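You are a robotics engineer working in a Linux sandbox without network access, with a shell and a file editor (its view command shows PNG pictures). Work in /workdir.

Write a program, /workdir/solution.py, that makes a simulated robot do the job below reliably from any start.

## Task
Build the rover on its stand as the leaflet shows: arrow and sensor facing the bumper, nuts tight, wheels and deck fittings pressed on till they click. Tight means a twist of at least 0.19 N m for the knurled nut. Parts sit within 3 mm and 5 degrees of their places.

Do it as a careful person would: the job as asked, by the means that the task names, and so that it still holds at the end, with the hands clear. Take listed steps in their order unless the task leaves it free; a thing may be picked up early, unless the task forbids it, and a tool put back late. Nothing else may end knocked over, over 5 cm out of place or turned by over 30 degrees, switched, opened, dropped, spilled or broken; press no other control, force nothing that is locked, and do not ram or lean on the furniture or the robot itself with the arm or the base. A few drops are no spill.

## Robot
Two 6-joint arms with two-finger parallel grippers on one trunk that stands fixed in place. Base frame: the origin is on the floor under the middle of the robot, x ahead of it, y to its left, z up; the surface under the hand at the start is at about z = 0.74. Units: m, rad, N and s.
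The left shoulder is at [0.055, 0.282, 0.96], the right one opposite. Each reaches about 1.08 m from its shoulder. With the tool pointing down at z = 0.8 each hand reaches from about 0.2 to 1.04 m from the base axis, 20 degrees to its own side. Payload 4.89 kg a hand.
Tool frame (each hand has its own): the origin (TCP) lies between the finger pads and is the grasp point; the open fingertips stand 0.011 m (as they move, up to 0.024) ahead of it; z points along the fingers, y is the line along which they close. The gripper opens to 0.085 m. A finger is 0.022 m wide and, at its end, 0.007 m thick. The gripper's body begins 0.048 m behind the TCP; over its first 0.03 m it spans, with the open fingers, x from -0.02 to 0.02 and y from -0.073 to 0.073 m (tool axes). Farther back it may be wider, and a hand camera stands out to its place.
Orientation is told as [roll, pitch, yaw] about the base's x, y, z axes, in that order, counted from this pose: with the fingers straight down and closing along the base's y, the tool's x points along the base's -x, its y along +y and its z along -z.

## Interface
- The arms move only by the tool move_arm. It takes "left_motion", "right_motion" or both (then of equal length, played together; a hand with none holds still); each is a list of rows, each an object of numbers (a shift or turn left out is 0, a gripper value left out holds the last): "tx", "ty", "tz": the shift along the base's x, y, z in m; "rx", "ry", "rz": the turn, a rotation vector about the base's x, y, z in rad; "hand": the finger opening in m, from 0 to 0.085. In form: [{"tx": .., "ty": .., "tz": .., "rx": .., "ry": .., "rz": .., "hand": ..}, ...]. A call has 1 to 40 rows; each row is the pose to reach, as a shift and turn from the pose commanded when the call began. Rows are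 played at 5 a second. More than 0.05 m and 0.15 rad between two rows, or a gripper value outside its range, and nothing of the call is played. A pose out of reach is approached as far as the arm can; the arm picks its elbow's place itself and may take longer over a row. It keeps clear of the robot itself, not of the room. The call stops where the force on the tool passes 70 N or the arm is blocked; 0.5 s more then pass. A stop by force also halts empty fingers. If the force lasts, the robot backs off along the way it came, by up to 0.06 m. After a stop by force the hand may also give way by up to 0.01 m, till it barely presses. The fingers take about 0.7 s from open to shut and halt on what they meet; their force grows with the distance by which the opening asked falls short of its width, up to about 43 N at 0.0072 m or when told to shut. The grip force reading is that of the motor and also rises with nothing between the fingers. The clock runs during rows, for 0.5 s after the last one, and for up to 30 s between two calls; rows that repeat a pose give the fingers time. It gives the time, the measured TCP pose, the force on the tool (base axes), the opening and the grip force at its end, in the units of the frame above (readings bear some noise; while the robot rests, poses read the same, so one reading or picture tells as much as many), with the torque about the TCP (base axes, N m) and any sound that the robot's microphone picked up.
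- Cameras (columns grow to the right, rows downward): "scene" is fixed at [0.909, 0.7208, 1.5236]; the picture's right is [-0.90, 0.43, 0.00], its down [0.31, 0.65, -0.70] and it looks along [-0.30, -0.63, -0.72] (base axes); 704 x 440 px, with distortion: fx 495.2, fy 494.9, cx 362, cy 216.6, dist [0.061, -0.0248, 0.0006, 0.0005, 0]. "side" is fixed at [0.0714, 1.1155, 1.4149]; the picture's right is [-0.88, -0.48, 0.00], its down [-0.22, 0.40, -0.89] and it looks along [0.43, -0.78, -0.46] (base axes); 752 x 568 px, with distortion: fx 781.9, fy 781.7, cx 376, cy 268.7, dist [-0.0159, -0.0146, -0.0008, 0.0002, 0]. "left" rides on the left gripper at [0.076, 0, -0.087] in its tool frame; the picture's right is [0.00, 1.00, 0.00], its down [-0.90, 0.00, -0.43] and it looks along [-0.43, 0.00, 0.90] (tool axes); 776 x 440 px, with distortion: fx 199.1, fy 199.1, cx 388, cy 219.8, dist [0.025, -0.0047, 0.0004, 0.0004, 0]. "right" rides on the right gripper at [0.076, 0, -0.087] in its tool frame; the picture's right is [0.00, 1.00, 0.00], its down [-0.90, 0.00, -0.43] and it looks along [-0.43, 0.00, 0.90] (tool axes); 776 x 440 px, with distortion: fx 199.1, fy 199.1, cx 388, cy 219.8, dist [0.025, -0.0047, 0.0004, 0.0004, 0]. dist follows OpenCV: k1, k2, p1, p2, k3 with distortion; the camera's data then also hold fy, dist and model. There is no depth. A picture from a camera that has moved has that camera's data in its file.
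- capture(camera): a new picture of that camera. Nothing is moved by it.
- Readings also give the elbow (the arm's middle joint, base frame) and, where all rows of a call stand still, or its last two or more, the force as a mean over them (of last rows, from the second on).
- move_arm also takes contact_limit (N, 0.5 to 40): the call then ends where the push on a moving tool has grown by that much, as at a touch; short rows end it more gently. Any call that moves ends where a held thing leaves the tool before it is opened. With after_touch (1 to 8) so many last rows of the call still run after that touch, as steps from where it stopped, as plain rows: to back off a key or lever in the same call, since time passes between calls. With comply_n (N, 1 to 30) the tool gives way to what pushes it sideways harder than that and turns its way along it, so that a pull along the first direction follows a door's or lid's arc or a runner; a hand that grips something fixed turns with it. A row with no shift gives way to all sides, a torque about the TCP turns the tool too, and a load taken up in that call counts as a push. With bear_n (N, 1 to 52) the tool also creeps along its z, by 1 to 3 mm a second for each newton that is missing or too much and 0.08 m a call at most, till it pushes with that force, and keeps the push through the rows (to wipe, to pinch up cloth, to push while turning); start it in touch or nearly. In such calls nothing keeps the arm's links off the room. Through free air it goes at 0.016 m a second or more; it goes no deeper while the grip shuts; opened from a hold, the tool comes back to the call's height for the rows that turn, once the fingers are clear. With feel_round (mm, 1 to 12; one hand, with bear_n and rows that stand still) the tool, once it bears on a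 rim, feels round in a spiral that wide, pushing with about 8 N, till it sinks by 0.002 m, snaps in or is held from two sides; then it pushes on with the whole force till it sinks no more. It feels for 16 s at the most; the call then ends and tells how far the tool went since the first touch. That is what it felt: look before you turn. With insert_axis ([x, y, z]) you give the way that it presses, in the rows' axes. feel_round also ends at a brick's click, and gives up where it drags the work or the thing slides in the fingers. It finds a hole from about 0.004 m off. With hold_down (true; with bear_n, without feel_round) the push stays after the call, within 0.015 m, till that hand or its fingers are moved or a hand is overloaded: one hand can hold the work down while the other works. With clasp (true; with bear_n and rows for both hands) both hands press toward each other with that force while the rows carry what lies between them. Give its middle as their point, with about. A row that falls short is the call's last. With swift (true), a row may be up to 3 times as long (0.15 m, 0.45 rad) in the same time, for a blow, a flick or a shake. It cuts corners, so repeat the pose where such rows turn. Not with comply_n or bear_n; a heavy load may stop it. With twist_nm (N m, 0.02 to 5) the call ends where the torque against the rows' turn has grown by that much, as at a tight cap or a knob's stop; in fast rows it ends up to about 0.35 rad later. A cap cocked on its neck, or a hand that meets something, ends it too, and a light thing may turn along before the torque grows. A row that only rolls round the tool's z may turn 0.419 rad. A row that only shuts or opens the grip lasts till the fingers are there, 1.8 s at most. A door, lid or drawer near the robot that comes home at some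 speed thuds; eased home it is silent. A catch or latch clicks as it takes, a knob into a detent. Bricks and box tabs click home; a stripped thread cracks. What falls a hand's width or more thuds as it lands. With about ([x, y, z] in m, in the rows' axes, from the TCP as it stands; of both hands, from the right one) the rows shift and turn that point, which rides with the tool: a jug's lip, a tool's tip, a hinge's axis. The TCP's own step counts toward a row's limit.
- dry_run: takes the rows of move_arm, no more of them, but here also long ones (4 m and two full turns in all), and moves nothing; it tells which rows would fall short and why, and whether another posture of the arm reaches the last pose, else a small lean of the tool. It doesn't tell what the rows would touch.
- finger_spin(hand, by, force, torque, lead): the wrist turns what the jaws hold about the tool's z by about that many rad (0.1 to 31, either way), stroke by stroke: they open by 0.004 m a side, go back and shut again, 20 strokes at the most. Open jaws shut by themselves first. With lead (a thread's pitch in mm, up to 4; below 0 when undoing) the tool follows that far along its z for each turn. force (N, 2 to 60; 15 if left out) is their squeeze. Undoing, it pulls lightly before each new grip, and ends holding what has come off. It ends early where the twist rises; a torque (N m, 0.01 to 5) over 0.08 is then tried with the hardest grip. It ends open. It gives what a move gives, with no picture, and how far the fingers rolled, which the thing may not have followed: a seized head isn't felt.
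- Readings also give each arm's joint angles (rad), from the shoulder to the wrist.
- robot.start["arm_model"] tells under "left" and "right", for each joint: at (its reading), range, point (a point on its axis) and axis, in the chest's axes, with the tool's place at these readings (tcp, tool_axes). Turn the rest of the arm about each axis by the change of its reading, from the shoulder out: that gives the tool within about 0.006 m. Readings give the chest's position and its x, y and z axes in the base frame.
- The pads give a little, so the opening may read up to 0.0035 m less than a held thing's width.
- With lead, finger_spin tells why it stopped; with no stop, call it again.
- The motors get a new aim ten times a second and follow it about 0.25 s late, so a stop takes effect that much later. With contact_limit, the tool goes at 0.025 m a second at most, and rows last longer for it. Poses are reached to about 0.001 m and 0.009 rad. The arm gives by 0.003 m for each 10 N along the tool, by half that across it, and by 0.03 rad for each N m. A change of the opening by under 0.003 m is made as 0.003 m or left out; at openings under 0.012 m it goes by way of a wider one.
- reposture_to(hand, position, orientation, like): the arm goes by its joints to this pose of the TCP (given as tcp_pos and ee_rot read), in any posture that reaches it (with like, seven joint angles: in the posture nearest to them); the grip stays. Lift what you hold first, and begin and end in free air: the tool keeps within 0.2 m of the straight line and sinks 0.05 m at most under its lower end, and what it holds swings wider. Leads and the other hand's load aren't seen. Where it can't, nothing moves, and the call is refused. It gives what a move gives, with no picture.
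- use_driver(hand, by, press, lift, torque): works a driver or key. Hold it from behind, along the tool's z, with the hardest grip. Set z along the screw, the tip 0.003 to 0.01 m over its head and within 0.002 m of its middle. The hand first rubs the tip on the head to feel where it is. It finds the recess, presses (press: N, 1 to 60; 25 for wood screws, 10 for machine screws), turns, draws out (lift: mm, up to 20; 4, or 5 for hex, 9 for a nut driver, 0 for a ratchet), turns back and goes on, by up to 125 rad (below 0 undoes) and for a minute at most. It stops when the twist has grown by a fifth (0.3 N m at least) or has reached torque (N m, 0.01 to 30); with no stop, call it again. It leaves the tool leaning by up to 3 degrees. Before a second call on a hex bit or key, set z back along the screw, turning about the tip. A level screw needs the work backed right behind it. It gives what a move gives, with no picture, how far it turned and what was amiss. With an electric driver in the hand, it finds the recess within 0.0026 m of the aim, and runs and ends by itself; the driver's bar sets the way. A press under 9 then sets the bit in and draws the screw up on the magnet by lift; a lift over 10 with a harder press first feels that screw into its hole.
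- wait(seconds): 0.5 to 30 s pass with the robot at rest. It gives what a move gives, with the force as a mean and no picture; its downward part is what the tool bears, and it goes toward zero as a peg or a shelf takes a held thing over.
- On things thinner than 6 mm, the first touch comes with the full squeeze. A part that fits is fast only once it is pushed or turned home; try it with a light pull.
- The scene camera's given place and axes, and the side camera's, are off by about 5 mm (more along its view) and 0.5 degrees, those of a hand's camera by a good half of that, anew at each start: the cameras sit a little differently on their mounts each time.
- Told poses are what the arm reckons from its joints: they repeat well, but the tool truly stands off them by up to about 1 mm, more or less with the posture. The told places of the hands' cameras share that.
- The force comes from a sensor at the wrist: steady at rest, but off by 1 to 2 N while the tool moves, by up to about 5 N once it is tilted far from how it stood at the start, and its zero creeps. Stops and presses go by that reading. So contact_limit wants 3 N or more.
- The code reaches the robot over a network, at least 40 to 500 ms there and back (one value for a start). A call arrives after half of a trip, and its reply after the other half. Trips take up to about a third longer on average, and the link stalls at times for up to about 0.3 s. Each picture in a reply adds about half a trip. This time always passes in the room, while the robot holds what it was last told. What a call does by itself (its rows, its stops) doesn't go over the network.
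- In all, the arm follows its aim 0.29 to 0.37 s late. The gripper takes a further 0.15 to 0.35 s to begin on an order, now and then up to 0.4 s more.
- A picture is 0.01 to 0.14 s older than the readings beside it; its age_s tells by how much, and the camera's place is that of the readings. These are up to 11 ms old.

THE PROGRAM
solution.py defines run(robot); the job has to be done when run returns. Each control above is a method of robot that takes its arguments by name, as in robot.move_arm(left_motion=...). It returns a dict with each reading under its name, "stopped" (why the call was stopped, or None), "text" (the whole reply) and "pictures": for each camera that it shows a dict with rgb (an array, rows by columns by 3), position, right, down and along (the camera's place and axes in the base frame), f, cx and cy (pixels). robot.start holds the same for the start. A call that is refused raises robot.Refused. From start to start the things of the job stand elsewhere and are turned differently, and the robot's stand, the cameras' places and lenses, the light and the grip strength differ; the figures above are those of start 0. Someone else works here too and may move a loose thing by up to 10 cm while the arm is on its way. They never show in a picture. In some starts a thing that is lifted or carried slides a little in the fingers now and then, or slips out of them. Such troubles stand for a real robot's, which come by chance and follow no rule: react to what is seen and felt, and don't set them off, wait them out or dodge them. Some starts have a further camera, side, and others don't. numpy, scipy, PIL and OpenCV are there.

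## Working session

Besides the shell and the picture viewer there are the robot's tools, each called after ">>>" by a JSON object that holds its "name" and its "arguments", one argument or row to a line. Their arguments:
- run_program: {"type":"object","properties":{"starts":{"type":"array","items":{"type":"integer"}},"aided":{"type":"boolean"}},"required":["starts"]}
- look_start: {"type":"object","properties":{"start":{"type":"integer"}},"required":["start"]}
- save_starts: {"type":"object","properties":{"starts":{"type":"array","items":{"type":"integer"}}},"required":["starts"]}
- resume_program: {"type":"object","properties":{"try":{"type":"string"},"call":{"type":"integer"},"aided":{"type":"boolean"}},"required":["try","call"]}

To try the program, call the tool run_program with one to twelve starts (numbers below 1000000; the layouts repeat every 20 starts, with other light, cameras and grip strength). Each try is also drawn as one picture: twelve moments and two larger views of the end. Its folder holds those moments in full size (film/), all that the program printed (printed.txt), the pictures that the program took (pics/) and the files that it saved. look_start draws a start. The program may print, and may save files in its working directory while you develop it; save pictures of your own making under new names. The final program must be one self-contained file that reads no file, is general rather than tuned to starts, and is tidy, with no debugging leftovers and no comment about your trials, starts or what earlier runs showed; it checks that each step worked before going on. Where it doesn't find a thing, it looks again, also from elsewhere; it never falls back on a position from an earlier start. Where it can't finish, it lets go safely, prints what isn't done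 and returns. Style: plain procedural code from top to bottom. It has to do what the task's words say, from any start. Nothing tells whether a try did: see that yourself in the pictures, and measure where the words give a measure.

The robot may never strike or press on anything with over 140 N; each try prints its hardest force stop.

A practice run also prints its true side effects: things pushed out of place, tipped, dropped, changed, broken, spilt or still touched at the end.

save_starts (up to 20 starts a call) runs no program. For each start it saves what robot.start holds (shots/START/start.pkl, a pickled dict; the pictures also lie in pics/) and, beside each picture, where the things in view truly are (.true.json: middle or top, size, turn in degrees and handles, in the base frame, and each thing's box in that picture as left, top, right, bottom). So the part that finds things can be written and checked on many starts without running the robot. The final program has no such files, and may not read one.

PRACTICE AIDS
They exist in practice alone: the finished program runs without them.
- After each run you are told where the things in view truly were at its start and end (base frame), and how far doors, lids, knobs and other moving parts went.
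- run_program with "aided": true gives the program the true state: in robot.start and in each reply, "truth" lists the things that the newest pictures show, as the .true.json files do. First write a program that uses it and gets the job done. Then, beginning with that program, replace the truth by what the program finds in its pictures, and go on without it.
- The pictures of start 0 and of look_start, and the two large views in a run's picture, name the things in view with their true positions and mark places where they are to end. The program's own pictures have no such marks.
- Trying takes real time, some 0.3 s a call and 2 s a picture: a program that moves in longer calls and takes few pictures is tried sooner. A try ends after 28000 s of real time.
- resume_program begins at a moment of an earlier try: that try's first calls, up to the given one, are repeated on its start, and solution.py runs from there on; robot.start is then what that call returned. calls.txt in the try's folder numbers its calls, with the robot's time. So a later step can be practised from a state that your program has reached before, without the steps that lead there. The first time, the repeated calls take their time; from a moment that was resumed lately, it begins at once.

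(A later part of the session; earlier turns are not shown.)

```bash
cd /workdir && cat src/i_grasp.py src/j_handle.py
```

```text
# ---------------------------------------------------------------- choosing a grasp

# Where a part may be pinched: the middle of the place, its half sizes (mm) and the axis along which the fingers close.
PINCHES = {
    "motor": [((0, -10.6, 0), (12.65, 10, 12), 0)],
    "battery": [((0, 0, 0), (8, 34.5, 11), 1), ((0, 0, 0), (15.4, 8, 11), 0)],
    "deck": [((0, 0, -4), (8, 28.1, 4), 1)],
    "nut": [((0, 0, 2.8), (12.4, 0, 4.7), 0)],
    "wheel": [((0, 0, 0), (27.85, 8, 0), 0)],
    "board": [((0, 0, 6.4), (18.1, 8, 6.4), 0), ((0, 0, 6.4), (8, 24.5, 6.4), 1)],
    "sensor": [((1.4, 0, 53.6), (7, 22.5, 11), 1), ((0, 0, 28), (7.75, 7.75, 11), 1), ((0, 0, 28), (7.75, 7.75, 11), 0)],
    "antenna": [((0, 0, 16), (6.3, 0, 8), 0)],
    "beacon": [((0, 0, 14), (9.05, 0, 8.5), 0), ((0, 0, 10.3), (2, 2, 17.5), 2)],
}
# The sides that are up when a part is laid down on its way (Z for the others), and the places for that, aside of the rover.
REST_SIDES = {"nut": [Z, X], "sensor": [X + 0.13 * Z, -X, -Z], "beacon": [X], "antenna": [X - 0.07 * Z], "board": [Z, X]}
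REST_SPOTS = (0.07, -0.04, 0.18, 0.29)
GRASPS = {}
MOST_LEAN = 1.1
SPREAD = 8 * MM
HOVER = 0.03
BACK_OFF = pose((0, 0, -0.04))


def room_on_part(points, tool, opening):
    """The room between a part's points and the gripper as it comes along its z to a pose."""
    local = apply(inverse(tool), points)
    return depths(gripper_shape(opening), np.vstack([local + Z * back for back in (-3 * MM, 0.01, 0.025)])).min()


def grasps_of(kind):
    """The grasps that hold a part well: the tool's poses in the part's frame, the widths and the costs."""
    if kind not in GRASPS:
        points, grasps = thinned(SHAPES[kind]["skin"], 3 * MM), []
        for middle, half, axis in PINCHES[kind]:
            middle, half, closing = np.array(middle) * MM, np.array(half) * MM, np.eye(3)[axis]
            width, options = 2 * half[axis], []
            patch = middle + np.array(list(product(np.linspace(-1, 1, 7), repeat=3))) * half * (1 - closing)
            for turn in range(24):
                approach = Rotation.from_rotvec(closing * turn * np.pi / 12).apply(np.roll(closing, 1))
                centred = pose(middle, np.c_[np.cross(closing, approach), closing, approach])
                for bite, aside in product((1.5, 3, 4.5, 6.5, 9, 12), (-8, -5, -2.5, 0, 2.5, 5, 8)):
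                    tool = centred @ pose((aside * MM, 0, bite * MM - fingertip(width)))
                    across, _, ahead = apply(inverse(tool), patch).T
                    inset = np.minimum(11 * MM - np.abs(across), fingertip(width) - ahead)
                    hold = np.sqrt(np.clip(inset / (8 * MM), 0, 1)).mean()
                    if hold > 0.35 and room_on_part(points, tool, width + 4 * MM) > 0:
                        tightness = max(1 - room_on_part(points, tool, width + SPREAD) / (3 * MM), 0)
                        options.append((tool, hold - 0.01 * abs(aside) - 0.4 * tightness))
            best = max(hold for _, hold in options)
            grasps += [(tool @ pose(turn=Z * spin), width, 1 - hold / best) for tool, hold in options for spin in (0, np.pi)]
        GRASPS[kind] = [np.array(column) for column in zip(*grasps)]
    return GRASPS[kind]


def rough_grasps(part):
    """Grasps from above on a part just as it lies; it may roll into line as the fingers shut."""
    shape, tip, leans, grasps = part["shape"], fingertip(0.03), (-0.35, 0, 0.35), []
    for middle in {pinch[0] for pinch in PINCHES[part["kind"]]}:
        for turn, roll, lean, bite, aside in product(range(12), leans, leans, (3, 5, 8, 14), range(-20, 21, 5)):
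            tool = inverse(part["pose"]) @ upright(apply(part["pose"], np.array(middle) * MM), turn * np.pi / 12)
            tool = tool @ pose(turn=(roll, lean, 0)) @ pose((aside * MM, 0, bite * MM - tip))
            across, between, ahead = apply(inverse(tool), shape["skin"]).T
            inside = (np.abs(across) < 11 * MM) & (ahead < tip - MM)
            if inside.any() and np.ptp(between[inside]) < OPEN - SPREAD:
                ends = between[inside].min(), between[inside].max()
                touches = [inside & (np.abs(between - end) < 1.5 * MM) for end in ends]
                slant = max(np.abs(shape["skin normals"][touch] @ tool[:3, 0]).mean() for touch in touches)
                off_middle = max(abs(across[touch].mean()) for touch in touches)
                tool, width = tool @ pose(Y * np.mean(ends)), np.ptp(ends) + MM
                if slant < 0.4 and off_middle < 7 * MM and room_on_part(shape["skin"], tool, width + SPREAD) > 2 * MM:
                    skew = np.ptp([ahead[touch].mean() for touch in touches]) / width
                    cost = slant + skew + off_middle / 0.02 + 0.08 * abs(8 - bite) + 0.02 * abs(aside)
                    grasps += [(tool @ pose(turn=Z * spin), width, cost) for spin in (0, np.pi)]
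    return [np.array(column) for column in zip(*grasps)]


def spaced_twins(kind, at):
    """At most 24 of a part's twin poses, beginning with the one whose x axis lies most level."""
    options = twins(kind, at)
    return np.roll(options, -np.argmin(np.abs(options[:, 2, 0])), 0)[::len(options) // 24 or 1]


def crowding(job, room):
    """The cost of having only so much room round the hand."""
    return np.where(room < job["least room"], np.inf, 0.6 * np.maximum(1 - room / (4.5 * MM), 0) ** 2)


def stance_cost(job, hand, things, tool, width, reached):
    """What speaks against holding a part with the tool in this pose; reached keeps what is known of the arm's reach."""
    room = 1.0
    for opening, back in ((width + SPREAD, 0), (width, 0), (width + SPREAD, 0.012), (width + SPREAD, 0.03)):
        room = min(room, clearance(things, [tool @ pose((0, 0, -back))], opening)[0])
        if np.isinf(crowding(job, room)):
            return np.inf
    key = tuple(np.round(tool[:3].ravel() * 50))
    if key not in reached:
        parked = link_things(job, OTHER[hand], joints_at(job, OTHER[hand], parking_pose(job, OTHER[hand])))
        reached[key] = all(can_reach(job, hand, things + parked, stop) for stop in (shifted(tool, Z * HOVER), tool @ BACK_OFF, tool))
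    return crowding(job, room) if reached[key] else np.inf


def rate_stances(job, hand, things, kind, tools, widths, places):
    """For all grasps on a part in all twins of these (pose, cost) places: the cost of the posture, and the least in all."""
    poses = np.vstack([spaced_twins(kind, at) for at, _ in places])
    place_costs = np.repeat([cost for _, cost in places], len(poses) // len(places))
    postures, costs = np.full((2, len(tools), len(poses)), np.inf)
    for twins_here in np.array_split(np.arange(len(poses)), len(places)):
        stances = poses[twins_here] @ tools[:, None]
        grasp, twin = np.nonzero(-stances[..., 2, 2] > np.cos(MOST_LEAN))
        stances, twin, opening = stances[grasp, twin, :3], twins_here[twin], widths[grasp] + SPREAD
        lean = np.arccos(np.minimum(-stances[:, 2, 2], 1))
        spin = np.arctan2(-stances[:, 1, 0], -stances[:, 0, 0]) + 0.1 * HANDS[hand]
        posture = 0.5 * lean ** 2 + 0.03 * np.abs(spin) + place_costs[twin]
        for tool in job["failed stances"]:
            near = np.linalg.norm(stances[..., 3] - tool[:3, 3], axis=1) < 8 * MM
            posture += 0.3 * (near & (np.abs(stances[..., 1] @ tool[:3, 1]) > 0.95) & (stances[..., 2] @ tool[:3, 2] > 0.95))
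        tips = [np.c_[np.full(len(grasp), across), side * (opening / 2 + out), fingertip(opening), np.ones(len(grasp))]
                for across, side, out in product((-11 * MM, 11 * MM), (-1, 1), (0, 7 * MM))]
        room = np.min([gaps(things, np.einsum("nij,nj->ni", stances, tip), 5 * MM) for tip in tips], 0)
        postures[grasp, twin], costs[grasp, twin] = posture, posture + crowding(job, room)
    return {"poses": poses, "postures": postures, "costs": costs, "checked": np.zeros(costs.shape, bool)}


def plan_grasp(job, hand, part, places, to_seat=False, grasps=None):
    """The best way for a hand to take a part so that it can be put into one of the (pose, cost) places, or None."""
    tools, widths, costs = grasps or grasps_of(part["kind"])
    if to_seat and part["kind"] == "nut":
        costs = np.where((tools[:, 2, 2] < -0.999) & (np.linalg.norm(tools[:, :2, 3], axis=1) < MM), costs, np.inf)
    things, reached = without(job["things"], part), {}
    ends = [rate_stances(job, hand, things, part["kind"], tools, widths, end) for end in ([(part["pose"], 0)], places)]
    totals = costs + sum(end["costs"].min(1) for end in ends)
    while np.isfinite(totals.min()):
        best = totals.argmin()
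        chosen = [(end, (best, end["costs"][best].argmin())) for end in ends]
        unchecked = [(end, at) for end, at in chosen if not end["checked"][at]]
        if not unchecked:
            start, goal = (end["poses"][at[1]] for end, at in chosen)
            return {"hand": hand, "part": part, "grasp": tools[best], "width": widths[best], "start": start, "goal": goal,
                    "to seat": to_seat, "cost": totals[best]}
        end, at = unchecked[0]
        end["checked"][at] = True
        stance = end["poses"][at[1]] @ tools[best]
        end["costs"][at] = end["postures"][at] + stance_cost(job, hand, things, stance, widths[best], reached)
        totals[best] = costs[best] + sum(end["costs"][best].min() for end in ends)
    return None


def plan_mounting(job, part, seat):
    """A way straight to the seat, with the nearer hand if it can."""
    near = hand_for(job, centre_of(part))
    hands = (near, OTHER[near]) if abs((centre_of(part) - centre_of(job["chassis"]))[1]) < 0.15 else (near,)
    return next(filter(None, (plan_grasp(job, hand, part, [(seat, 0)], to_seat=True) for hand in hands)), None)


def rest_poses(job, hand, part, sides=None, over=2 * MM, spots=REST_SPOTS):
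    """Poses in which a part lies just over the free strip of bench in front of the rover, with one of these sides up."""
    kind, middle = part["kind"], centre_of(job["chassis"])
    known = [centre_of(thing) for thing in [job["chassis"]] + without(loose_parts(job), part)]
    spot = max((middle + (-0.18, HANDS[hand] * out, 0) for out in spots),
               key=lambda spot: min(0.105, *(length((spot - other)[:2]) for other in known)))
    axis, count = SYMMETRY.get(kind, (Z, 1))
    return [shifted(set_on_table(kind, resting(kind, spot, up, yaw)), Z * over) for up in sides or REST_SIDES.get(kind, [Z])
            for yaw in np.arange(0, 2 * np.pi / (count if abs(axis @ up) > 0.99 else 1), np.pi / 4)]


def plan_removal(job, part):
    """A way to lay a part down well out of the way."""
    hand = hand_for(job, centre_of(part))
    return plan_grasp(job, hand, part, [(at, 0) for at in rest_poses(job, hand, part, spots=REST_SPOTS[::-1])])


def plan_turning(job, part, seat):
    """A way to lay a part down so that it can go on from there to its seat in the fewest moves."""
    hand, lifted = hand_for(job, centre_of(part)), dict(job, things=without(job["things"], part))
    rests = rest_poses(job, hand, part)
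    lying = [dict(part, pose=set_on_table(part["kind"], at)) for at in rests]
    onward = (plan_mounting(lifted, thing, seat) for thing in lying)
    for _ in range(4):
        places = [(at, plan["cost"]) for at, plan in zip(rests, onward) if plan]
        if places and (plan := plan_grasp(job, hand, part, places)):
            return plan
        onward = (places and plan_grasp(lifted, hand, thing, places) for thing in lying)
    return None


def plan_rough_move(job, part):
    """A way to carry a part into the open to settle there: the deck tipped toward its right side, others just as they lie.

    If that has not helped, they are tipped over.
    """
    hand, grasps = hand_for(job, centre_of(part)), rough_grasps(part)
    tips = [Z] if part["kind"] == "deck" else job["random"].normal(size=(4, 3)) * 0.5 if part["times laid"] else [0]
    places = [(at, 0) for at in rest_poses(job, hand, part, [unit(part["pose"][2, :3] + tip) for tip in tips], 6 * MM)]
    return grasps and plan_grasp(job, hand, part, places, grasps=grasps)


def plan_clearing(job, part):
    """A way to take away a neighbour that keeps the hand from a part."""
    near = sorted(without(loose_parts(job), part), key=lambda other: length(centre_of(other) - centre_of(part)))[:4]
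    for ignored in [[other] for other in near] + [near]:
        if ignored and plan_removal(dict(job, things=without(job["things"], *ignored)), part):
            return next(filter(None, (plan_removal(job, other) for other in ignored)), None)
    return None


def plan_move(job, part, seat):
    """The next move toward a seat.

    The fingers may graze what lies about only where there is no other move, or where laying the part down has not helped.
    """
    for job["least room"] in (0.8 * MM, -0.4 * MM, -1.6 * MM)[min((part["times laid"] + 1) // 2, 2):]:
        plan = plan_mounting(job, part, seat)
        if not plan and plan_removal(job, part):
            plan = plan_turning(job, part, seat)
        elif not plan:
            plan = plan_clearing(job, part) or plan_rough_move(job, part)
        if plan:
            return plan
    return plan_rough_move(job, part)


# ---------------------------------------------------------------- handling parts

GIVE = 0.3 * MM  # of the arm, for each newton


def grips(job, hand, width):
    return abs(read_opening(job, hand) - width) < 3.5 * MM


def let_go(job, hand, width):
    """Open the fingers a little and draw the hand back along them."""
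    arm = job[hand]
    set_fingers(job, hand, width + SPREAD)
    if arm["held"]:
        job["things"].append(arm["held"])
        arm["held"]["pose"], arm["held"] = read_tool(job, hand) @ arm["grip"], None
    slide(job, hand, arm["aim"] @ BACK_OFF, 0.008)
    correct_aim(job, hand)


def still_holds(job, hand):
    """Whether the part is still between the fingers. One that has slipped out is looked for."""
    arm = job[hand]
    if arm["held"] and not grips(job, hand, arm["width"]):
        kind, arm["held"] = arm["held"]["kind"], None
        print(f"The {kind} has slipped out of the {hand} hand.")
        let_go(job, hand, max(arm["width"], read_opening(job, hand)))
        search(job, kind, arm["aim"][:3, 3])
    return arm["held"] is not None


def approach(job, hand, goal, way, distance):
    """Feel along a way to a goal pose of the tool. Returns how far short of it the tool stays."""
    job[hand]["idle force"] = read_force(job, hand)
    if slide(job, hand, shifted(goal, -way * distance), 4 * MM, contact_limit=8):
        slide(job, hand, goal, 1.2 * MM, contact_limit=5)
    return (goal[:3, 3] - read_tool(job, hand)[:3, 3]) @ way


def grip(job, plan, views):
    """Shut the hand on a part as planned. Returns whether it is between the fingers."""
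    hand, part, width = plan["hand"], plan["part"], plan["width"]
    arm, part["pose"] = job[hand], nearest_twin(part["kind"], part["pose"], plan["start"])
    change = step_between(plan["start"], part["pose"])
    if length(change[:3]) > 4 * MM or length(change[3:]) > 0.1:
        return False
    last_look = views_from(job, hand, [part["pose"] @ plan["grasp"] @ BACK_OFF], width + SPREAD)
    if not last_look or seems_gone(job, part, last_look):
        job["failed stances"].append(part["pose"] @ plan["grasp"])
        return False
    refit(job, part, views + last_look, thorough=False)
    goal = part["pose"] @ plan["grasp"]
    move(job, hand, goal @ BACK_OFF)
    if approach(job, hand, goal, goal[:3, 2], 6 * MM) < 2.5 * MM:
        set_fingers(job, hand, 0)
        if not plan["to seat"] and width / 2 < read_opening(job, hand) < width:
            width = read_opening(job, hand)
        if grips(job, hand, width):
            job["things"] = without(job["things"], part)
            arm.update(held=part, grip=inverse(plan["grasp"]), width=width)
            return True
    job["failed stances"].append(goal)
    let_go(job, hand, max(width, read_opening(job, hand) - SPREAD))
    return False


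def way_out(job, part):
    """The least shift along the bench after which a part can be lifted without catching under the rover."""
    rover, points = [job["chassis"]] + mounted_parts(job), apply(part["pose"], part["shape"]["skin"])
    low = points[points[:, 2] < job["chassis"]["pose"][2, 3] - 3 * MM]

    def room(shift):
        stages = [shift / 2 + Z * 2 * MM] + [shift + Z * rise for rise in np.arange(4, 40, 4) * MM]
        return min(gaps(rover, low + stage).min(initial=0) for stage in stages)

    turns = np.arange(8) * np.pi / 4
    return max([np.zeros(3)] + [out * np.array([np.cos(turn), np.sin(turn), 0]) for out in (0.01, 0.02, 0.035) for turn in turns], key=room)


def lift(job, hand):
    """Raise the gripped part gently off what it lies on. Returns whether it has come up in the hand."""
    arm = job[hand]
    aside = way_out(job, arm["held"])
    shifts = [aside + Z * 2 * MM, Z * 0.012] if aside.any() else [Z * 0.012]
    if all(slide(job, hand, shifted(arm["aim"], shift), 2.5 * MM, contact_limit=9) for shift in shifts):
        move(job, hand, shifted(arm["aim"], Z * 0.025))
    elif still_holds(job, hand):
        job["failed stances"].append(arm["aim"])
        let_go(job, hand, arm["width"])
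    return still_holds(job, hand)


def lay_down(job, hand, goal):
    """Set the held part down in a pose on the bench and let go of it, if the hand gets there."""
    arm = job[hand]
    tool = goal @ inverse(arm["grip"])
    if not travel(job, hand, shifted(tool, Z * HOVER)):
        job["failed stances"].append(tool)
    elif approach(job, hand, shifted(tool, -Z * 6 * MM), -Z, 0.016) < HOVER and still_holds(job, hand):
        arm["held"]["times laid"] += 1
        let_go(job, hand, arm["width"])


def put_aside(job, hand):
    """Lay what a hand may still hold on the free strip of bench, as well as the grasp allows."""
    arm = job[hand]
    for up in (REST_SIDES.get(arm["held"]["kind"], [Z]) + ANY_SIDE if arm["held"] else []):
        if not still_holds(job, hand):
            return
        rests = np.vstack([spaced_twins(arm["held"]["kind"], at) for at in rest_poses(job, hand, arm["held"], [up])])
        tools = [tool for tool in rests @ inverse(arm["grip"]) if angle(tool[:3, 2], -Z) < MOST_LEAN]
        tools.sort(key=lambda tool: length(step_between(arm["aim"], tool)))
        tool = next((tool for tool in tools if stance_cost(job, hand, job["things"], tool, arm["width"], {}) < 1), None)
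        if tool is not None:
            lay_down(job, hand, tool @ arm["grip"])
    if still_holds(job, hand):
        spot = rest_poses(job, hand, arm["held"])[0][:3, 3]
        lay_down(job, hand, set_on_table(arm["held"]["kind"], upright(spot) @ arm["grip"]))


def line_up(job, hand, carrier):
    """With a part held by the rover, measure both anew, the other hand's camera giving a second direction.

    carrier is the part that is to take the held one, if that is not the chassis.
    """
    arm, helper = job[hand], OTHER[hand]
    held, tool = arm["held"], arm["aim"]
    held["pose"] = tool @ arm["grip"]
    views = look_round(job, helper, held, 1, FROM_THE_SIDE, [centre_of(held) - apply(tool, CAMERA_MOUNT[:3, 3])])
    views = [take_view(job, hand)] + views
    park(job, helper)
    tool, grippers = tool_pose(job, views[0]), [own_gripper(job, view) for view in views]
    held["pose"], for_now = tool @ arm["grip"], {**job, helper: dict(job[helper])}
    if not follow_rover(for_now, views, grippers + [held], helper):
        park(job, hand)
        find_rover(job, helper)
        return False
    if carrier:
        fit_edges(for_now, [carrier], [firmness([0.5 * MM] * 3 + [0.01] * 3)], views,
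                  without(job["things"], carrier) + grippers + [held], (2, 1.5))
    others, axes = job["things"] + grippers, tool[:3, :3]
    patches = patches_round(for_now, held, views, others)
    slid = climb(job, held["shape"], held["pose"][None], patches, np.array([3 * MM, 0, 4 * MM, 0, 0.15, 0]), (1,) * 8, axes)
    fits = [refined(for_now, dict(held, pose=at), views, others, patches, (2 * MM, 0.4 * MM, 2 * MM, 0.01, 0.06, 0.01), axes)
            for at in (held["pose"], slid[0])]
    fit = fits[1] if fits[1]["match"] > fits[0]["match"] + 0.05 else fits[0]
    arm["grip"] = inverse(tool) @ fit["pose"]
    return fit["match"] > 0.3


def push(job, shifts):
    """Shift one hand or both in a single step. Returns the forces on them."""
    motions = {}
    for hand, shift in shifts.items():
        goal = shifted(job[hand]["aim"], shift)
        motions[hand + "_motion"], job[hand]["aim"] = rows_for(job[hand]["aim"], [goal, goal]), goal
    call(job, "move_arm", **motions)
    return {hand: read_force(job, hand) - job[hand]["idle force"] for hand in shifts}


def ease_in(job, hand, goal, way, force):
    """Push on toward a goal pose with up to so much force, giving way sideways. Returns how far short the tool stays."""
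    felt, shorts = push(job, {hand: np.zeros(3)})[hand], []
    while True:
        shorts.append((goal[:3, 3] - read_tool(job, hand)[:3, 3]) @ way)
        if shorts[-1] < 0.7 * MM or len(shorts) > 5 and shorts[-5] - shorts[-1] < 0.8 * MM:
            break
        load = -felt @ way
        ahead = np.clip((force - load) * GIVE * 0.6, -MM, MM)
        felt = push(job, {hand: way * ahead + (felt + way * load) * GIVE * 0.6})[hand]
    push(job, {hand: felt * GIVE * 0.6})
    return shorts[-1]


def bear_on(job, ways, force, steps, clicks=np.inf):
    """Push hands along their ways in small steps, up to a force or a count of clicks, and ease off sideways forces."""
    forces = push(job, {hand: np.zeros(3) for hand in ways})
    for _ in range(steps):
        load = np.mean([-forces[hand] @ way for hand, way in ways.items()])
        if job["clicks"] >= clicks or load > force or not all(grips(job, hand, job[hand]["width"]) for hand in ways):
            break
        forces = push(job, {hand: way * 1.3 * MM + (forces[hand] + way * load) * GIVE / 3 for hand, way in ways.items()})
    return forces


def press_home(job, ways, clicks):
    """Press the part in each of these hands along its way until the count of clicks is reached.

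    Returns whether all are fast. Where a click was not heard, a light pull tells.
    """
    forces = bear_on(job, ways, 32, 25, clicks)
    for _ in range(6):
        if max(map(length, forces.values())) > 3.5:
            forces = push(job, {hand: force * GIVE * 0.8 for hand, force in forces.items()})
    if job["clicks"] >= clicks:
        return True
    places = {hand: job[hand]["aim"][:3, 3] for hand in ways}
    forces = bear_on(job, {hand: -way for hand, way in ways.items()}, 5, 6)
    push(job, {hand: place - job[hand]["aim"][:3, 3] for hand, place in places.items()})
    return all(forces[hand] @ way > 4 for hand, way in ways.items())


def tighten(job, hand):
    """Spin the held nut down its stud. Returns whether the twist rose to the torque that makes it tight."""
    arm, is_tight = job[hand], False
    for _ in range(7):
        reason = call(job, "finger_spin", hand=hand, by=31, force=15, torque=0.26, lead=1.0)["stopped"]
        if reason:
            is_tight = "torque" in reason
            break
    arm["aim"] = read_tool(job, hand)
    return is_tight
```

```bash
cd /workdir && cat src/z_run.py; cat dev/debug.py | head -120
```

```text
# ---------------------------------------------------------------- the leaflet's steps

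# For each kind of part (mm): how far short of its seat it is left by the hand that brings it, how far short it may
# stay once it has found its way in, and how far off it may look when the hand has let go.
INSERTIONS = {"motor": (0, 3, 2.5), "battery": (0, 2.5, 2.5), "deck": (0, 1.5, 2.5), "nut": (7, 8, 4.5), "wheel": (3, 6, 10),
              "board": (6, 7, 4), "sensor": (3, 4, 4), "antenna": (3, 4, 4), "beacon": (3, 4, 4)}
FITTINGS = {"board": (2, 0), "sensor": (-40, 0), "antenna": (44, 17), "beacon": (44, -15)}


def leaflet_steps():
    """The steps in their order: most put a kind of part into a seat in the chassis's frame, on a carrier step's part."""
    def step(name, kind=None, at=(0, 0, 0), side=1, carrier=None, wheels=()):
        return {"name": name, "kind": kind, "seat": pose(np.array(at) * MM, Z * np.pi * (side < 0)), "carrier": carrier,
                "wheels": wheels, "part": None, "done": False, "tries": 0}

    ends, motors, wheels = {"front": -1, "rear": 1}, [], []
    for end, x in ends.items():
        for hand, y in HANDS.items():
            motors.append(step(f"{end} {hand} motor", "motor", (x * 53.5, y * 52.4, 13.3), y))
            wheels.append(step(f"{end} {hand} wheel", "wheel", (x * 53.5, y * 68.7, 13.3), y, motors[-1]))
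        wheels.append(step(f"pressing the {end} wheels home", wheels=wheels[-2:]))
    deck = step("deck", "deck", (0, 0, 35))
    nuts = [step(end + " nut", "nut", (x * 78, 0, 42.5)) for end, x in ends.items()]
    fittings = [step(kind, kind, (x, y, 35), carrier=deck) for kind, (x, y) in FITTINGS.items()]
    return [*motors, step("battery", "battery", (0, 0, 12.4)), deck, *nuts, *wheels, *fittings]


def seat_of(job, step):
    carrier = step["carrier"]
    return (carrier["part"]["pose"] @ inverse(carrier["seat"]) if carrier else job["chassis"]["pose"]) @ step["seat"]


def is_seated(job, step, part, slack):
    seat = seat_of(job, step)
    error = step_between(seat, nearest_twin(step["kind"], part["pose"], seat))
    return length(error[:3]) < slack and length(error[3:]) < slack / 0.03


def looks_seated(job, hand, step, part, slack, felt_home):
    """Whether a part is seen to sit in its seat; in doubt it is looked at from further directions.

    For a part that was felt or heard to go home, it is enough that the views agree with that.
    """
    views = []
    for _ in range(2):
        views += look_round(job, hand, part, 3, rays=[centre_of(part) - camera_pose(job, view)[:3, 3] for view in views])
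        follow_rover(job, views)
        for thorough in (False, True) if felt_home else (True,):
            if refit(job, part, views, thorough) and is_seated(job, step, part, slack):
                return True
    return False


def seat_stance(job, hand, step, goal):
    """The tool's pose with the held part in its seat, and the way in which the part goes in."""
    seat = nearest_twin(step["kind"], seat_of(job, step), goal)
    return seat @ inverse(job[hand]["grip"]), -seat_of(job, step)[:3, 1 if step["kind"] == "wheel" else 2]


def enter(job, hand, kind, tool, way):
    """Lead the held part along its way into the seat, feeling for it if need be. Returns how far short it stays."""
    arm, left_short = job[hand], INSERTIONS[kind][0] * MM
    beyond = -left_short if kind == "wheel" else 1.5 * MM
    short = approach(job, hand, shifted(tool, way * beyond), way, 0.022) - beyond
    if left_short + 1.5 * MM < short < 0.02:
        short = ease_in(job, hand, shifted(tool, -way * left_short), way, 5 if kind == "wheel" else 8) + left_short
    if INSERTIONS[kind][1] * MM < short < 0.02 and kind != "wheel" and grips(job, hand, arm["width"]):
        call(job, "move_arm", **{hand + "_motion": [{}, {}]}, bear_n=8, feel_round=3, insert_axis=way.tolist())
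        arm["aim"] = read_tool(job, hand)
        short = (tool[:3, 3] - arm["aim"][:3, 3]) @ way
    return short


def make_fast(job, hand, step, clicks):
    """Tighten the held part or press it home, if its kind needs that now. Returns whether that went well."""
    if step["kind"] == "nut":
        return tighten(job, hand)
    return step["kind"] not in FITTINGS or press_home(job, {hand: -seat_of(job, step)[:3, 2]}, clicks)


def insert(job, hand, step, goal):
    """Carry the held part to its seat, bring it in and make it fast; goal is the twin of the seat that the grasp is for."""
    arm, kind, clicks = job[hand], step["kind"], job["clicks"] + 1
    for _ in range(4):
        if not still_holds(job, hand):
            break
        tool, way = seat_stance(job, hand, step, goal)
        if not travel(job, hand, shifted(tool, -way * HOVER)):
            job["failed stances"].append(tool)
            continue
        if not line_up(job, hand, step["carrier"] and step["carrier"]["part"]) or not still_holds(job, hand):
            continue
        tool, way = seat_stance(job, hand, step, goal)
        off_axis = length(arm["grip"][:2, 3]) > 1.5 * MM or arm["grip"][2, 2] > -0.998
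        if clearance(job["things"], [tool], arm["width"])[0] < -MM or kind == "nut" and off_axis:
            break
        move(job, hand, shifted(tool, -way * HOVER))
        short = enter(job, hand, kind, tool, way)
        is_in = short < INSERTIONS[kind][1] * MM + MM and length(np.cross(arm["aim"][:3, 3] - tool[:3, 3], way)) < 5 * MM
        if is_in and grips(job, hand, arm["width"]) and make_fast(job, hand, step, clicks):
            return True
        slide(job, hand, shifted(arm["aim"], -way * (HOVER - short)), 3 * MM, contact_limit=8)
    return False


def install(job, step, plan):
    """Mount the gripped part and look whether it sits right.

    A part that is in its seat already is lifted only if it proves loose, or it might take the rover along.
    """
    hand, part, kind = plan["hand"], plan["part"], step["kind"]
    slack = INSERTIONS[kind][2] * MM
    is_home = is_seated(job, step, part, slack) and make_fast(job, hand, step, job["clicks"] + 1)
    if is_home or lift(job, hand) and insert(job, hand, step, plan["goal"]):
        let_go(job, hand, plan["width"])
        if looks_seated(job, hand, step, part, slack, kind == "nut" or kind in FITTINGS):
            part["pose"] = nearest_twin(kind, part["pose"], seat_of(job, step))
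            step.update(part=part, done=True)


def mount(job, step):
    """One move that brings a step's part from wherever it lies to its seat, or nearer to it."""
    seat = seat_of(job, step)
    search_bench(job, step["kind"])
    part = min(loose_parts(job, step["kind"]), key=lambda part: length(centre_of(part) - seat[:3, 3]), default=None)
    views = part and examine(job, hand_for(job, centre_of(part)), part)
    plan = views and plan_move(job, part, seat)
    if views and not plan:
        find_anew(job, part)
    if plan and (plan["part"] is not part or plan["hand"] != views[0]["hand"]):
        views = examine(job, plan["hand"], plan["part"])
    if plan and views and grip(job, plan, views):
        if plan["to seat"]:
            install(job, step, plan)
        elif lift(job, plan["hand"]):
            lay_down(job, plan["hand"], plan["goal"])
        put_aside(job, plan["hand"])


def press_wheels(job, step):
    """Press two opposite wheels home at once, so that the pushes cancel and the stand stays put."""
    ways, width, clicks = {}, 2 * PINCHES["wheel"][0][1][0] * MM, step.setdefault("clicks", job["clicks"] + 2)
    park(job, "right")
    for hand, wheel in zip(HANDS, step["wheels"]):
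        ways[hand] = -seat_of(job, wheel)[:3, 1]
        goal = upright(wheel["part"]["pose"][:3, 3] + Z * (fingertip(width) - 8 * MM), np.arctan2(ways[hand][1], ways[hand][0]))
        if travel(job, hand, goal @ BACK_OFF, width + SPREAD):
            job[hand]["width"] = width
            if approach(job, hand, goal, -Z, 6 * MM) < 2.5 * MM:
                set_fingers(job, hand, 0)
    step["done"] = felt_home = all(grips(job, hand, width) for hand in HANDS) and press_home(job, ways, clicks)
    for hand in HANDS:
        set_fingers(job, hand, width + SPREAD)
    for hand in HANDS:
        let_go(job, hand, width)
        park(job, hand)
    for hand, wheel in zip(HANDS, step["wheels"]):
        if felt_home:
            wheel["part"]["pose"] = seat_of(job, wheel)
        if not looks_seated(job, hand, wheel, wheel["part"], 3 * MM, felt_home):
            step["done"] = False
            if not is_seated(job, wheel, wheel["part"], 0.01) or seems_gone(job, wheel["part"], look_round(job, hand, wheel["part"], 1)):
                wheel.update(part=None, done=False)
        park(job, hand)


def build(job):
    """Work at the first step that is not done, as long as there is one and its tries last."""
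    while (step := next((step for step in job["steps"] if not step["done"]), None)) and step["tries"] < 24:
        step["tries"] += 1
        if step["wheels"]:
            press_wheels(job, step)
        else:
            mount(job, step)


def start_job(robot):
    job = {"robot": robot, "reply": robot.start, "random": np.random.default_rng(0), "clicks": 0,
           "failed stances": [], "least room": 0.0, "things": [], "chassis": None, "steps": leaflet_steps()}
    for hand in HANDS:
        model = {key: np.array(value, float) for key, value in robot.start["arm_model"][hand].items()}
        job[hand] = {"model": dict(model, chest=np.array(robot.start["chest position"])), "aim": read_tool(job, hand),
                     "mount": np.eye(4), "shift": np.zeros(3), "offsets": [], "balance": np.ones(3, np.float32), "held": None}
    return job


def run(robot):
    job = start_job(robot)
    if survey(job):
        build(job)
    else:
        print("The chassis was not found.")
    for hand in HANDS:
        put_aside(job, hand)
        park(job, hand)
    undone = [step["name"] for step in job["steps"] if not step["done"]]
    print("Not done: " + ", ".join(undone) if undone else "The rover is built.")


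# ---------------------------------------------------------------- development tracing
import pickle, time, sys, os, traceback
np.set_printoptions(suppress=True, linewidth=200, precision=1)
D = {"calls": 0, "views": [], "ims": [], "n": 0, "t0": time.time(), "job": None, "depth": 0, "cpu": {}}
LOG = open("trace.txt", "w")
def say(*a): print(f"[{D['calls']}|{D['job']['reply'].get('t',0):.0f}]" + " " * D["depth"], *a, flush=True, file=LOG)
def show(T): return f"{T[:3,3]*1000}{Rotation.from_matrix(T[:3,:3]).as_euler('xyz',degrees=True)}"
def mm(d): return f"{d[:3]*1000}{np.degrees(d[3:])}"
def tilt(T): return f"spin {np.degrees(np.arctan2(-T[1,0],-T[0,0])):.0f} lean {np.degrees(angle(T[:3,2],-Z)):.0f}"
def traced(name, before=None, after=None):
    inner = globals()[name]
    def wrapper(*a, **k):
        memo = before(*a, **k) if before else None
        t = time.process_time(); r = inner(*a, **k); D["cpu"][name] = D["cpu"].get(name, 0) + time.process_time() - t
        if after: after(r, memo, *a, **k)
        return r
    globals()[name] = wrapper
def overlay(job, thing, v, others=(), size=240, text=""):
    C = camera_pose(job, v); U = project(v, apply(inverse(C) @ thing['pose'], thing['shape']['corners']))
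    c = (U.min(0) + U.max(0)) / 2; s = size / (np.ptp(U, axis=0).max() + 24)
    M = np.array([[s, 0, size/2 - s*c[0]], [0, s, size/2 - s*c[1]]]); im = cv2.warpAffine(v['lens']['rgb'], M, (size, size), flags=cv2.INTER_CUBIC)
    im = (255 * (im / 255.) ** 0.8).astype(np.uint8); e = visible_edges(job, thing, v, list(others))
    if len(e['chosen']):
        t = edge_errors(job, thing, v, e, 1.5); u = project(v, apply(inverse(C), t['points']))
        for p, f, x in zip((u - c) * s + size / 2, t['found'], t['expected']):
            if np.abs(p).max() < 2000: cv2.circle(im, (int(p[0]*8), int(p[1]*8)), 7, (0,255,0) if f > 0.4 else (255,0,255) if x > 0 else (0,200,255), -1, cv2.LINE_AA, 3)
    im = np.ascontiguousarray(im[::-1, ::-1]); cv2.putText(im, f"{v.get('call')} {text}", (3, 13), 0, 0.42, (255, 255, 0), 1, cv2.LINE_AA); return im
def flush_sheet(name):
    ims, D["ims"] = D["ims"], []
    if ims:
        ims += [np.zeros_like(ims[0])] * (-len(ims) % 6)
        cv2.imwrite(f"sheet_{name}.jpg", np.vstack([np.hstack(ims[i:i+6]) for i in range(0, len(ims), 6)])[:, :, ::-1], [1, 88])
def strip(x, memo):
    if id(x) in memo: return memo[id(x)]
    if isinstance(x, dict):
        out = memo[id(x)] = {}
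        out.update({k: strip(v, memo) for k, v in x.items() if k not in ("robot", "shape", "pictures", "image", "rgb", "arm_model")}); return out
    return [strip(v, memo) for v in x] if isinstance(x, list) else x
def checkpoint(job, name): pickle.dump(strip(job, {}), open(f"state_{D['calls']:04d}_{name}.pkl", "wb"))
def restore(f):
    job = pickle.load(open(f, "rb"))
    for t in job["things"] + [job[h]["held"] for h in HANDS if job[h]["held"]]: t["shape"] = SHAPES[t["kind"]]; t["pose"] = nudged(t["pose"], np.zeros(6))
    return job
def convert(job):
    if "done" in job["steps"][0]: return job
    old={s["name"]:s for s in job["steps"]}; job["steps"]=leaflet_steps()
    for s in job["steps"]:
        if s["wheels"]: s["done"]=bool(old[s["wheels"][1]["name"]].get("pressed"))
        else: s["part"]=old[s["name"]]["part"]; s["done"]=s["part"] is not None
    for t in job["things"]: t.setdefault("times laid",0)
    return job
def a_call(r, _, job, control, **k):
    D["calls"] += 1
    extra = [l for l in r["text"].splitlines() if not l.startswith(("t:", "stops so far", "left_", "right_", "chest", "left joints", "right joints"))]
    if control != "capture" and (extra or r["stopped"]):
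        h = k.get("hand") or ("left" if "left_motion" in k else "right")
        say(control, h, {a: b for a, b in k.items() if "motion" not in a and a != "hand"}, "|", " ".join(extra).replace("the force on the tool changed by as much as was asked; the commanded pose now lies on the row's line, as far along as the tool got", "contact")[:330], "F", r[h + "_force"], "w", r[h + "_opening"])
def a_view(v, _, job, hand):
    v["call"] = D["calls"]; D["views"].append(strip(v, {}))
def a_refit(r, before, job, thing, views, thorough=True):
    if thorough or not r or length(step_between(before, thing["pose"])[:3]) > 1.5 * MM:
        say("refit" if thorough else "quick", thing["kind"], r, f"{D['last']:.2f}", show(thing["pose"]), "moved", step_between(before, thing["pose"])[:3] * 1000)
    if thorough: D["ims"] += [overlay(job, thing, v, without(job["things"], thing), text=f"{thing['kind']} {D['last']:.2f}") for v in views[:3]]
def a_plan(r, t, job, part, *a, **k):
    oth = r and without(job['things'], r['part'])
    say("plan", r and f"{r['hand']} {r['part']['kind']} {'seat' if r['to seat'] else 'REST'} least {job['least room']*1000:.1f} cost {r['cost']:.2f} w {r['width']*1000:.0f} pick {tilt(r['start'] @ r['grasp'])} room {clearance(oth,[r['start']@r['grasp']],r['width']+SPREAD)*1000} place {tilt(r['goal'] @ r['grasp'])} room {clearance(oth,[r['goal']@r['grasp']],r['width']+SPREAD)*1000} grip {inverse(r['grasp'])[:3,3]*1000}", f"{time.process_time()-t:.1f}s")
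def b_line(job, hand, *a): D["fits"] = []; return job[hand]["grip"]
def a_refined(r, _, job, thing, views, others, *a, **k):
    D["last"] = r["match"]; D["jobnow"] = job; D.setdefault("fits", []).append((r, views, others)); del D["fits"][:-2]
def a_best(r, *a, **k): D["last"] = r["match"]
def a_line(r, grip, job, hand, *a):
    say("line_up", r, "grip change", mm(step_between(grip, job[hand]["grip"])), [round(float(f[0]["match"]), 2) for f in D["fits"]], "w", read_opening(job, hand))
    if D["fits"]:
        fit, views, others = max(D["fits"], key=lambda f: f[0]["match"])
        job = D["jobnow"]
        D["ims"] += [overlay(job, fit, v, others, text=f"held {fit['match']:.2f}") for v in views]
        D["ims"] += [overlay(job, make_thing("rover", job["chassis"]["pose"]), views[-1], [fit] + others[-2:], text="rover")]
def a_edges(r, _, *a, **k): D["outline"] = r[0]
def a_follow(r, before, job, *a, **k):
    d = step_between(before, job["chassis"]["pose"])
    if not r or length(d[:3]) > 0.8 * MM or len(a) > 2: say("rover", r, f"{D['outline']:.2f}", mm(d), "helper" if len(a) > 2 else "", (job[a[2]]["mount"] - D["job"][a[2]]["mount"])[:3, 3] * 1000 if len(a) > 2 else "")
def a_approach(r, _, job, hand, goal, way, distance):
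    say("approach", hand, f"short {r*1000:.1f}", "off", mm(step_between(goal, read_tool(job, hand))), "F", read_force(job, hand))
def b_press(job, *a): D["pushes"] = []; D["from"] = {h: read_tool(job, h)[:3, 3] for h in HANDS}
def a_push(r, _, job, shifts): D["pushes"].append(" ".join(f"{(read_tool(job,h)[:3,3]-D['from'][h])*1000}{r[h]}" for h in shifts))
def a_press(r, *a): say("press/ease", r, *("\n          " + p for p in D["pushes"]))
def a_seated(r, _, job, step, part, *a):
    seat = seat_of(job, step); say("seated", step["name"], r, mm(step_between(seat, nearest_twin(step["kind"], part["pose"], seat))))
def b_mount(job, step):
    D["depth"] = 0; checkpoint(job, step["name"].replace(" ", "_")); say("==", step["name"], f"real {time.time()-D['t0']:.0f}s"); D["depth"] = 1; return D["calls"]
def a_mount(r, n, job, step): flush_sheet(f"{n:04d}_" + step["name"].replace(" ", "_")); pickle.dump(D["views"], open("views.pkl", "wb"))
def a_survey(r, _, job):
    for h in HANDS: say(h, "mount", mm(step_between(np.eye(4), job[h]["mount"])), "shift", job[h]["shift"] * 1000)
    say("survey", " ".join(f"{t['kind']}:{t.get('match',0):.2f}" for t in job["things"]), job["chassis"] and show(job["chassis"]["pose"]))
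    pickle.dump(D["views"], open("views.pkl", "wb"))
def a_travel(r, _, job, hand, goal, opening=None):
    if not r: say("travel failed", hand, show(goal), "at", show(read_tool(job, hand)))
traced("call", None, a_call); traced("take_view", None, a_view); traced("refit", lambda job, thing, *a, **k: thing["pose"], a_refit)
traced("plan_move", lambda *a, **k: time.process_time(), a_plan); traced("line_up", b_line, a_line); traced("refined", None, a_refined); traced("best_fit", None, a_best)
traced("fit_edges", None, a_edges); traced("follow_rover", lambda job, *a, **k: job["chassis"]["pose"], a_follow); traced("approach", None, a_approach)
traced("push", None, a_push); traced("press_home", b_press, a_press); traced("ease_in", b_press, a_press); traced("is_seated", None, a_seated); traced("mount", b_mount, a_mount)
traced("survey", None, a_survey); traced("travel", None, a_travel); traced("look_round"); traced("fit_camera"); traced("whole_rover")
traced("find", None, lambda r, _, job, kind, *a, **k: job["chassis"] and D["depth"] and say("find", kind, [(round(t["match"], 2), centre_of(t) * 1000) for t in r]))
traced("search", lambda job, kind, middle: say("search", kind, middle * 1000)); traced("put_aside", lambda job, hand: job[hand]["held"] and say("put_aside"))
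traced("grip", None, lambda r, _, job, plan, *a: say("pick", r, "w", read_opening(job, plan["hand"])))
traced("lift", None, lambda r, _, job, hand: r or say("lift False")); traced("way_out", None, lambda r, *a: r.any() and say("way_out aside", r * 1000))
traced("seems_gone", None, lambda r, _, job, thing, views: r and say("seems gone", thing["kind"]))
traced("press_wheels", lambda job, step: (checkpoint(job, "press"), say("== press wheels")))
RESUME = None
_start_job, _survey, _run = start_job, survey, run
def start_job(robot):
    D["resumed"] = RESUME and robot.start.get("t", 1) > 0
    if D["resumed"]:
        job = convert(restore(RESUME)); job.update(robot=robot, reply=dict(job["reply"], **robot.start)); D["calls"] = int(os.path.basename(RESUME).split("_")[1])
    else: job = _start_job(robot)
    D["job"] = job; return job
def survey(job): return D["resumed"] or _survey(job)
def run(robot):
```

```bash
cd /workdir && cat tools/tr.sh; tools/tr.sh 023_start337 278 500 | cut -c1-260
```

```text
#!/bin/bash
# tr.sh RUN FROM TO : trace lines of calls FROM..TO
awk -v a=${2:-0} -v b=${3:-99999} '/^\[/{split(substr($0,2),p,"|"); n=p[1]+0} n>=a && n<=b' /workdir/runs/$1/trace.txt | grep -v "^          " | grep -v "move_arm.*contact F" | cut -c1-${W:-210}
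[278|512]  refit battery True 1.17 [600.8  -8.1 778.7][ -0.4   0.8 179.7] moved [0.2 0.5 0.6]
[278|512]  seated battery True [ 0.6 -0.5  0.3][ 0.3 -0.8 -0.3]
[278|512] == deck real 941s
[284|522]  refit deck True 1.53 [685.2 180.7 766.3][ 0.1 -0.1 83.7] moved [ 0.2 -0.3 -0. ]
[284|522]  plan left deck seat least 0.8 cost 0.54 w 56 pick spin 84 lean 0 room [12.] place spin 0 lean 0 room [4.9] grip [-0.   0.  12.9] 7.0s
[289|540]  approach left short -0.2 off [ 0.4 -0.4 -0.2][0.1 0.2 0.1] F [0.7 0.3 0.6]
[290|543]  pick True w 0.0561
[290|543]  seated deck False [ 84.8 188.2 -34.7][ 0.3  0.1 83.7]
[294|548]  move_arm left {} | stopped in row 5 (left hand): the held thing left the tool; the commanded pose is now the measured one F [1.5, 0.2, 0.2] w 0.0
[294|548]  travel failed left [600.3  -7.7 843.9][ 179.9    0.  -180. ] at [655.1 113.6 856.3][ 179.6   -0.2 -126. ]
[296|552]  search deck [655.4 113.6 896.3]
[304|560]  find deck [(np.float64(1.47), array([735.3, 122.8, 751.6]))]
[310|570]  refit deck True 1.53 [736.5 122.6 755.2][15.6 -0.1 84. ] moved [ 0.2 -0.1 -0.3]
[310|570] == deck real 1022s
[316|581]  refit deck True 1.46 [736.3 122.4 755.3][15.6 -0.  83.9] moved [-0.2 -0.2  0.1]
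[316|581]  plan left deck REST least 0.8 cost 0.99 w 58 pick spin -90 lean 0 room [4.] place spin 6 lean 8 room [9.5] grip [-0.1  1.6 14.9] 2.7s
[321|595]  approach left short 4.8 off [-0.3  0.4  4.8][ 0.   0.2 -0.2] F [0.5 0.4 1.9]
[323|598]  pick False w 0.066
[323|598] == deck real 1058s
[331|608]  refit deck True 1.46 [736.5 122.5 755.3][15.5 -0.2 83.8] moved [0.1 0.2 0. ]
[331|608]  plan left deck REST least 0.8 cost 1.24 w 58 pick spin -90 lean 0 room [4.] place spin 6 lean 8 room [9.6] grip [-10.1   0.5  14.9] 2.4s
[336|623]  approach left short 5.1 off [ 0.  -0.5  5.1][-0.1 -0.   0.1] F [-0.4 -0.2  0.4]
[338|626]  pick False w 0.066
[338|626] == deck real 1091s
[346|636]  refit deck True 1.45 [736.6 122.6 755.3][15.5 -0.2 83.8] moved [-0.1  0.2  0.1]
[346|636]  plan left deck REST least 0.8 cost 1.24 w 59 pick spin 75 lean 0 room [4.1] place spin -9 lean 8 room [9.6] grip [-10.2   0.   14.9] 2.5s
[351|648]  approach left short 4.3 off [ 0.8 -0.2  4.3][-0.   0.3 -0.2] F [ 0.9 -0.1  2. ]
[353|651]  pick False w 0.0669
[353|651] == deck real 1124s
[359|659]  refit deck True 1.46 [736.7 122.7 754.9][15.5 -0.2 83.8] moved [ 0.3  0.2 -0.4]
[359|659]  plan left deck REST least 0.8 cost 1.34 w 58 pick spin -90 lean 0 room [3.7] place spin 6 lean 8 room [9.6] grip [-0.1  1.6 14.9] 2.4s
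[364|671]  approach left short 5.5 off [ 0.9 -0.1  5.5][-0.1  0.  -0.1] F [ 0.  -0.3  1.1]
[366|674]  pick False w 0.066
[366|674] == deck real 1154s
[374|684]  refit deck True 1.43 [736.7 122.8 755.4][15.5 -0.3 83.8] moved [-0.1  0.2  0.5]
[374|684]  plan left deck REST least 0.8 cost 1.33 w 58 pick spin -90 lean 0 room [4.1] place spin 6 lean 8 room [9.6] grip [-20.1  -0.7  14.9] 2.4s
[379|699]  approach left short 4.7 off [0.1 0.3 4.7][-0.2  0.1 -0.1] F [1.5 0.  1.7]
[381|702]  pick False w 0.066
[381|702] == deck real 1186s
[389|712]  refit deck True 1.45 [736.6 122.6 755.3][15.4 -0.2 83.8] moved [-0.1 -0.1 -0.1]
[389|712]  plan left deck REST least 0.8 cost 1.42 w 58 pick spin -90 lean 0 room [4.] place spin 6 lean 8 room [9.6] grip [19.9  3.8 14.9] 2.4s
[394|727]  approach left short 0.5 off [ 0.3 -0.1  0.5][ 0.1 -0.2 -0.2] F [1.1 0.3 0.7]
[395|730]  move_arm left {} | stopped in row 1 (left hand): the held thing left the tool; the commanded pose is now the measured one F [0.2, 0.0, 2.0] w 0.0
[397|733]  pick False w 0.066
[397|733] == deck real 1223s
[405|743]  refit deck True 1.42 [769.8 130.7 753.3][  5.4  -1.9 101.3] moved [33.2  8.2 -2. ]
[405|743]  plan left deck REST least 0.8 cost 0.67 w 59 pick spin -75 lean 0 room [2.] place spin 4 lean 3 room [12.] grip [-0.2  0.4 14.7] 2.6s
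[411|759]  approach left short 0.5 off [0.1 0.1 0.5][ 0.1 -0.2  0.1] F [0.3 0.  2.1]
[412|761]  pick True w 0.0567
[413|763]  move_arm left {'contact_limit': 9} | stopped in row 5 (left hand): the held thing left the tool; the commanded pose is now the measured one F [0.4, -0.4, 0.5] w 0.0456
[415|766]  search deck [769.6 130.8 819.3]
[423|777]  find deck [(np.float64(1.59), array([772.6, 132. , 749. ]))]
[429|789]  refit deck True 1.52 [772.8 132.1 753. ][  5.3  -1.7 100.7] moved [-0.1  0.1  0.1]
[429|789]  lift False
[429|789] == deck real 1300s
[437|801]  refit deck True 1.45 [773.  131.9 753. ][  5.4  -1.7 100.7] moved [ 0.2 -0.2 -0. ]
[437|801]  plan left deck REST least 0.8 cost 0.98 w 59 pick spin -75 lean 20 room [1.2] place spin 3 lean 21 room [8.1] grip [-1.5  0.4 15. ] 2.3s
[444|816]  approach left short 0.5 off [-0.2 -0.2  0.6][ 0.1 -0.1 -0.2] F [1.4 0.3 0.8]
[445|818]  pick True w 0.0573
[451|830]  approach left short 19.7 off [-0.8 -0.4 19.7][ 0.  -0.4  0.2] F [-0.5  0.6  1.7]
[453|833] == deck real 1360s
[459|841]  refit deck True 1.50 [418.1  62.8 769.6][   0.8   14.2 -176.7] moved [ 0.3  0.2 -0.2]
[459|841]  plan left deck seat least -0.4 cost 0.92 w 56 pick spin -177 lean 14 room [12.] place spin 0 lean 0 room [4.9] grip [-0.   0.  12.9] 0.3s
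[464|854]  approach left short -0.2 off [-0.2 -0.3 -0.3][ 0.1  0.1 -0.1] F [0.8 0.1 0.2]
[465|856]  pick True w 0.0561
[465|856]  seated deck False [-182.2   70.3  -31.4][  21.8   -0.3 -175.5]
[475|878]  rover True 0.64 [-0.  -0.1  0. ][ 0.   0.  -0.1] helper [-0.2  0.8  0.3]
[475|878]  line_up True grip change [ 0.3  0.7 -0.3][ 0.1 -0.1 -0.2] [1.17, 1.17] w 0.0561
[478|885]  approach left short 7.4 off [ 0.3 -0.2  7.4][-0.1 -0.1 -0.2] F [0.7 0.  1. ]
[485|894]  press/ease 0.005790283284897097 
[486|900]  move_arm left {'bear_n': 8, 'feel_round': 3, 'insert_axis': [1.8305033572616968e-05, 0.001365549400255892, -0.999999067469446]} | the left tool went since the first touch: [-0.0003, -0.0013, 0.0] sto
[494|910]  rover True 0.65 [ 0.4 -0.6 -0.9][-0.1 -0.  -0.9]  
[494|910]  refit deck True 1.38 [600.5  -8.3 800.2][ 0.2 -0.1 -1.4] moved [-0.   0.1 -0.7]
[494|910]  seated deck True [-0.1 -0.   0.1][ 0.2 -0.1 -0.3]
[494|910] == front nut real 1484s
```

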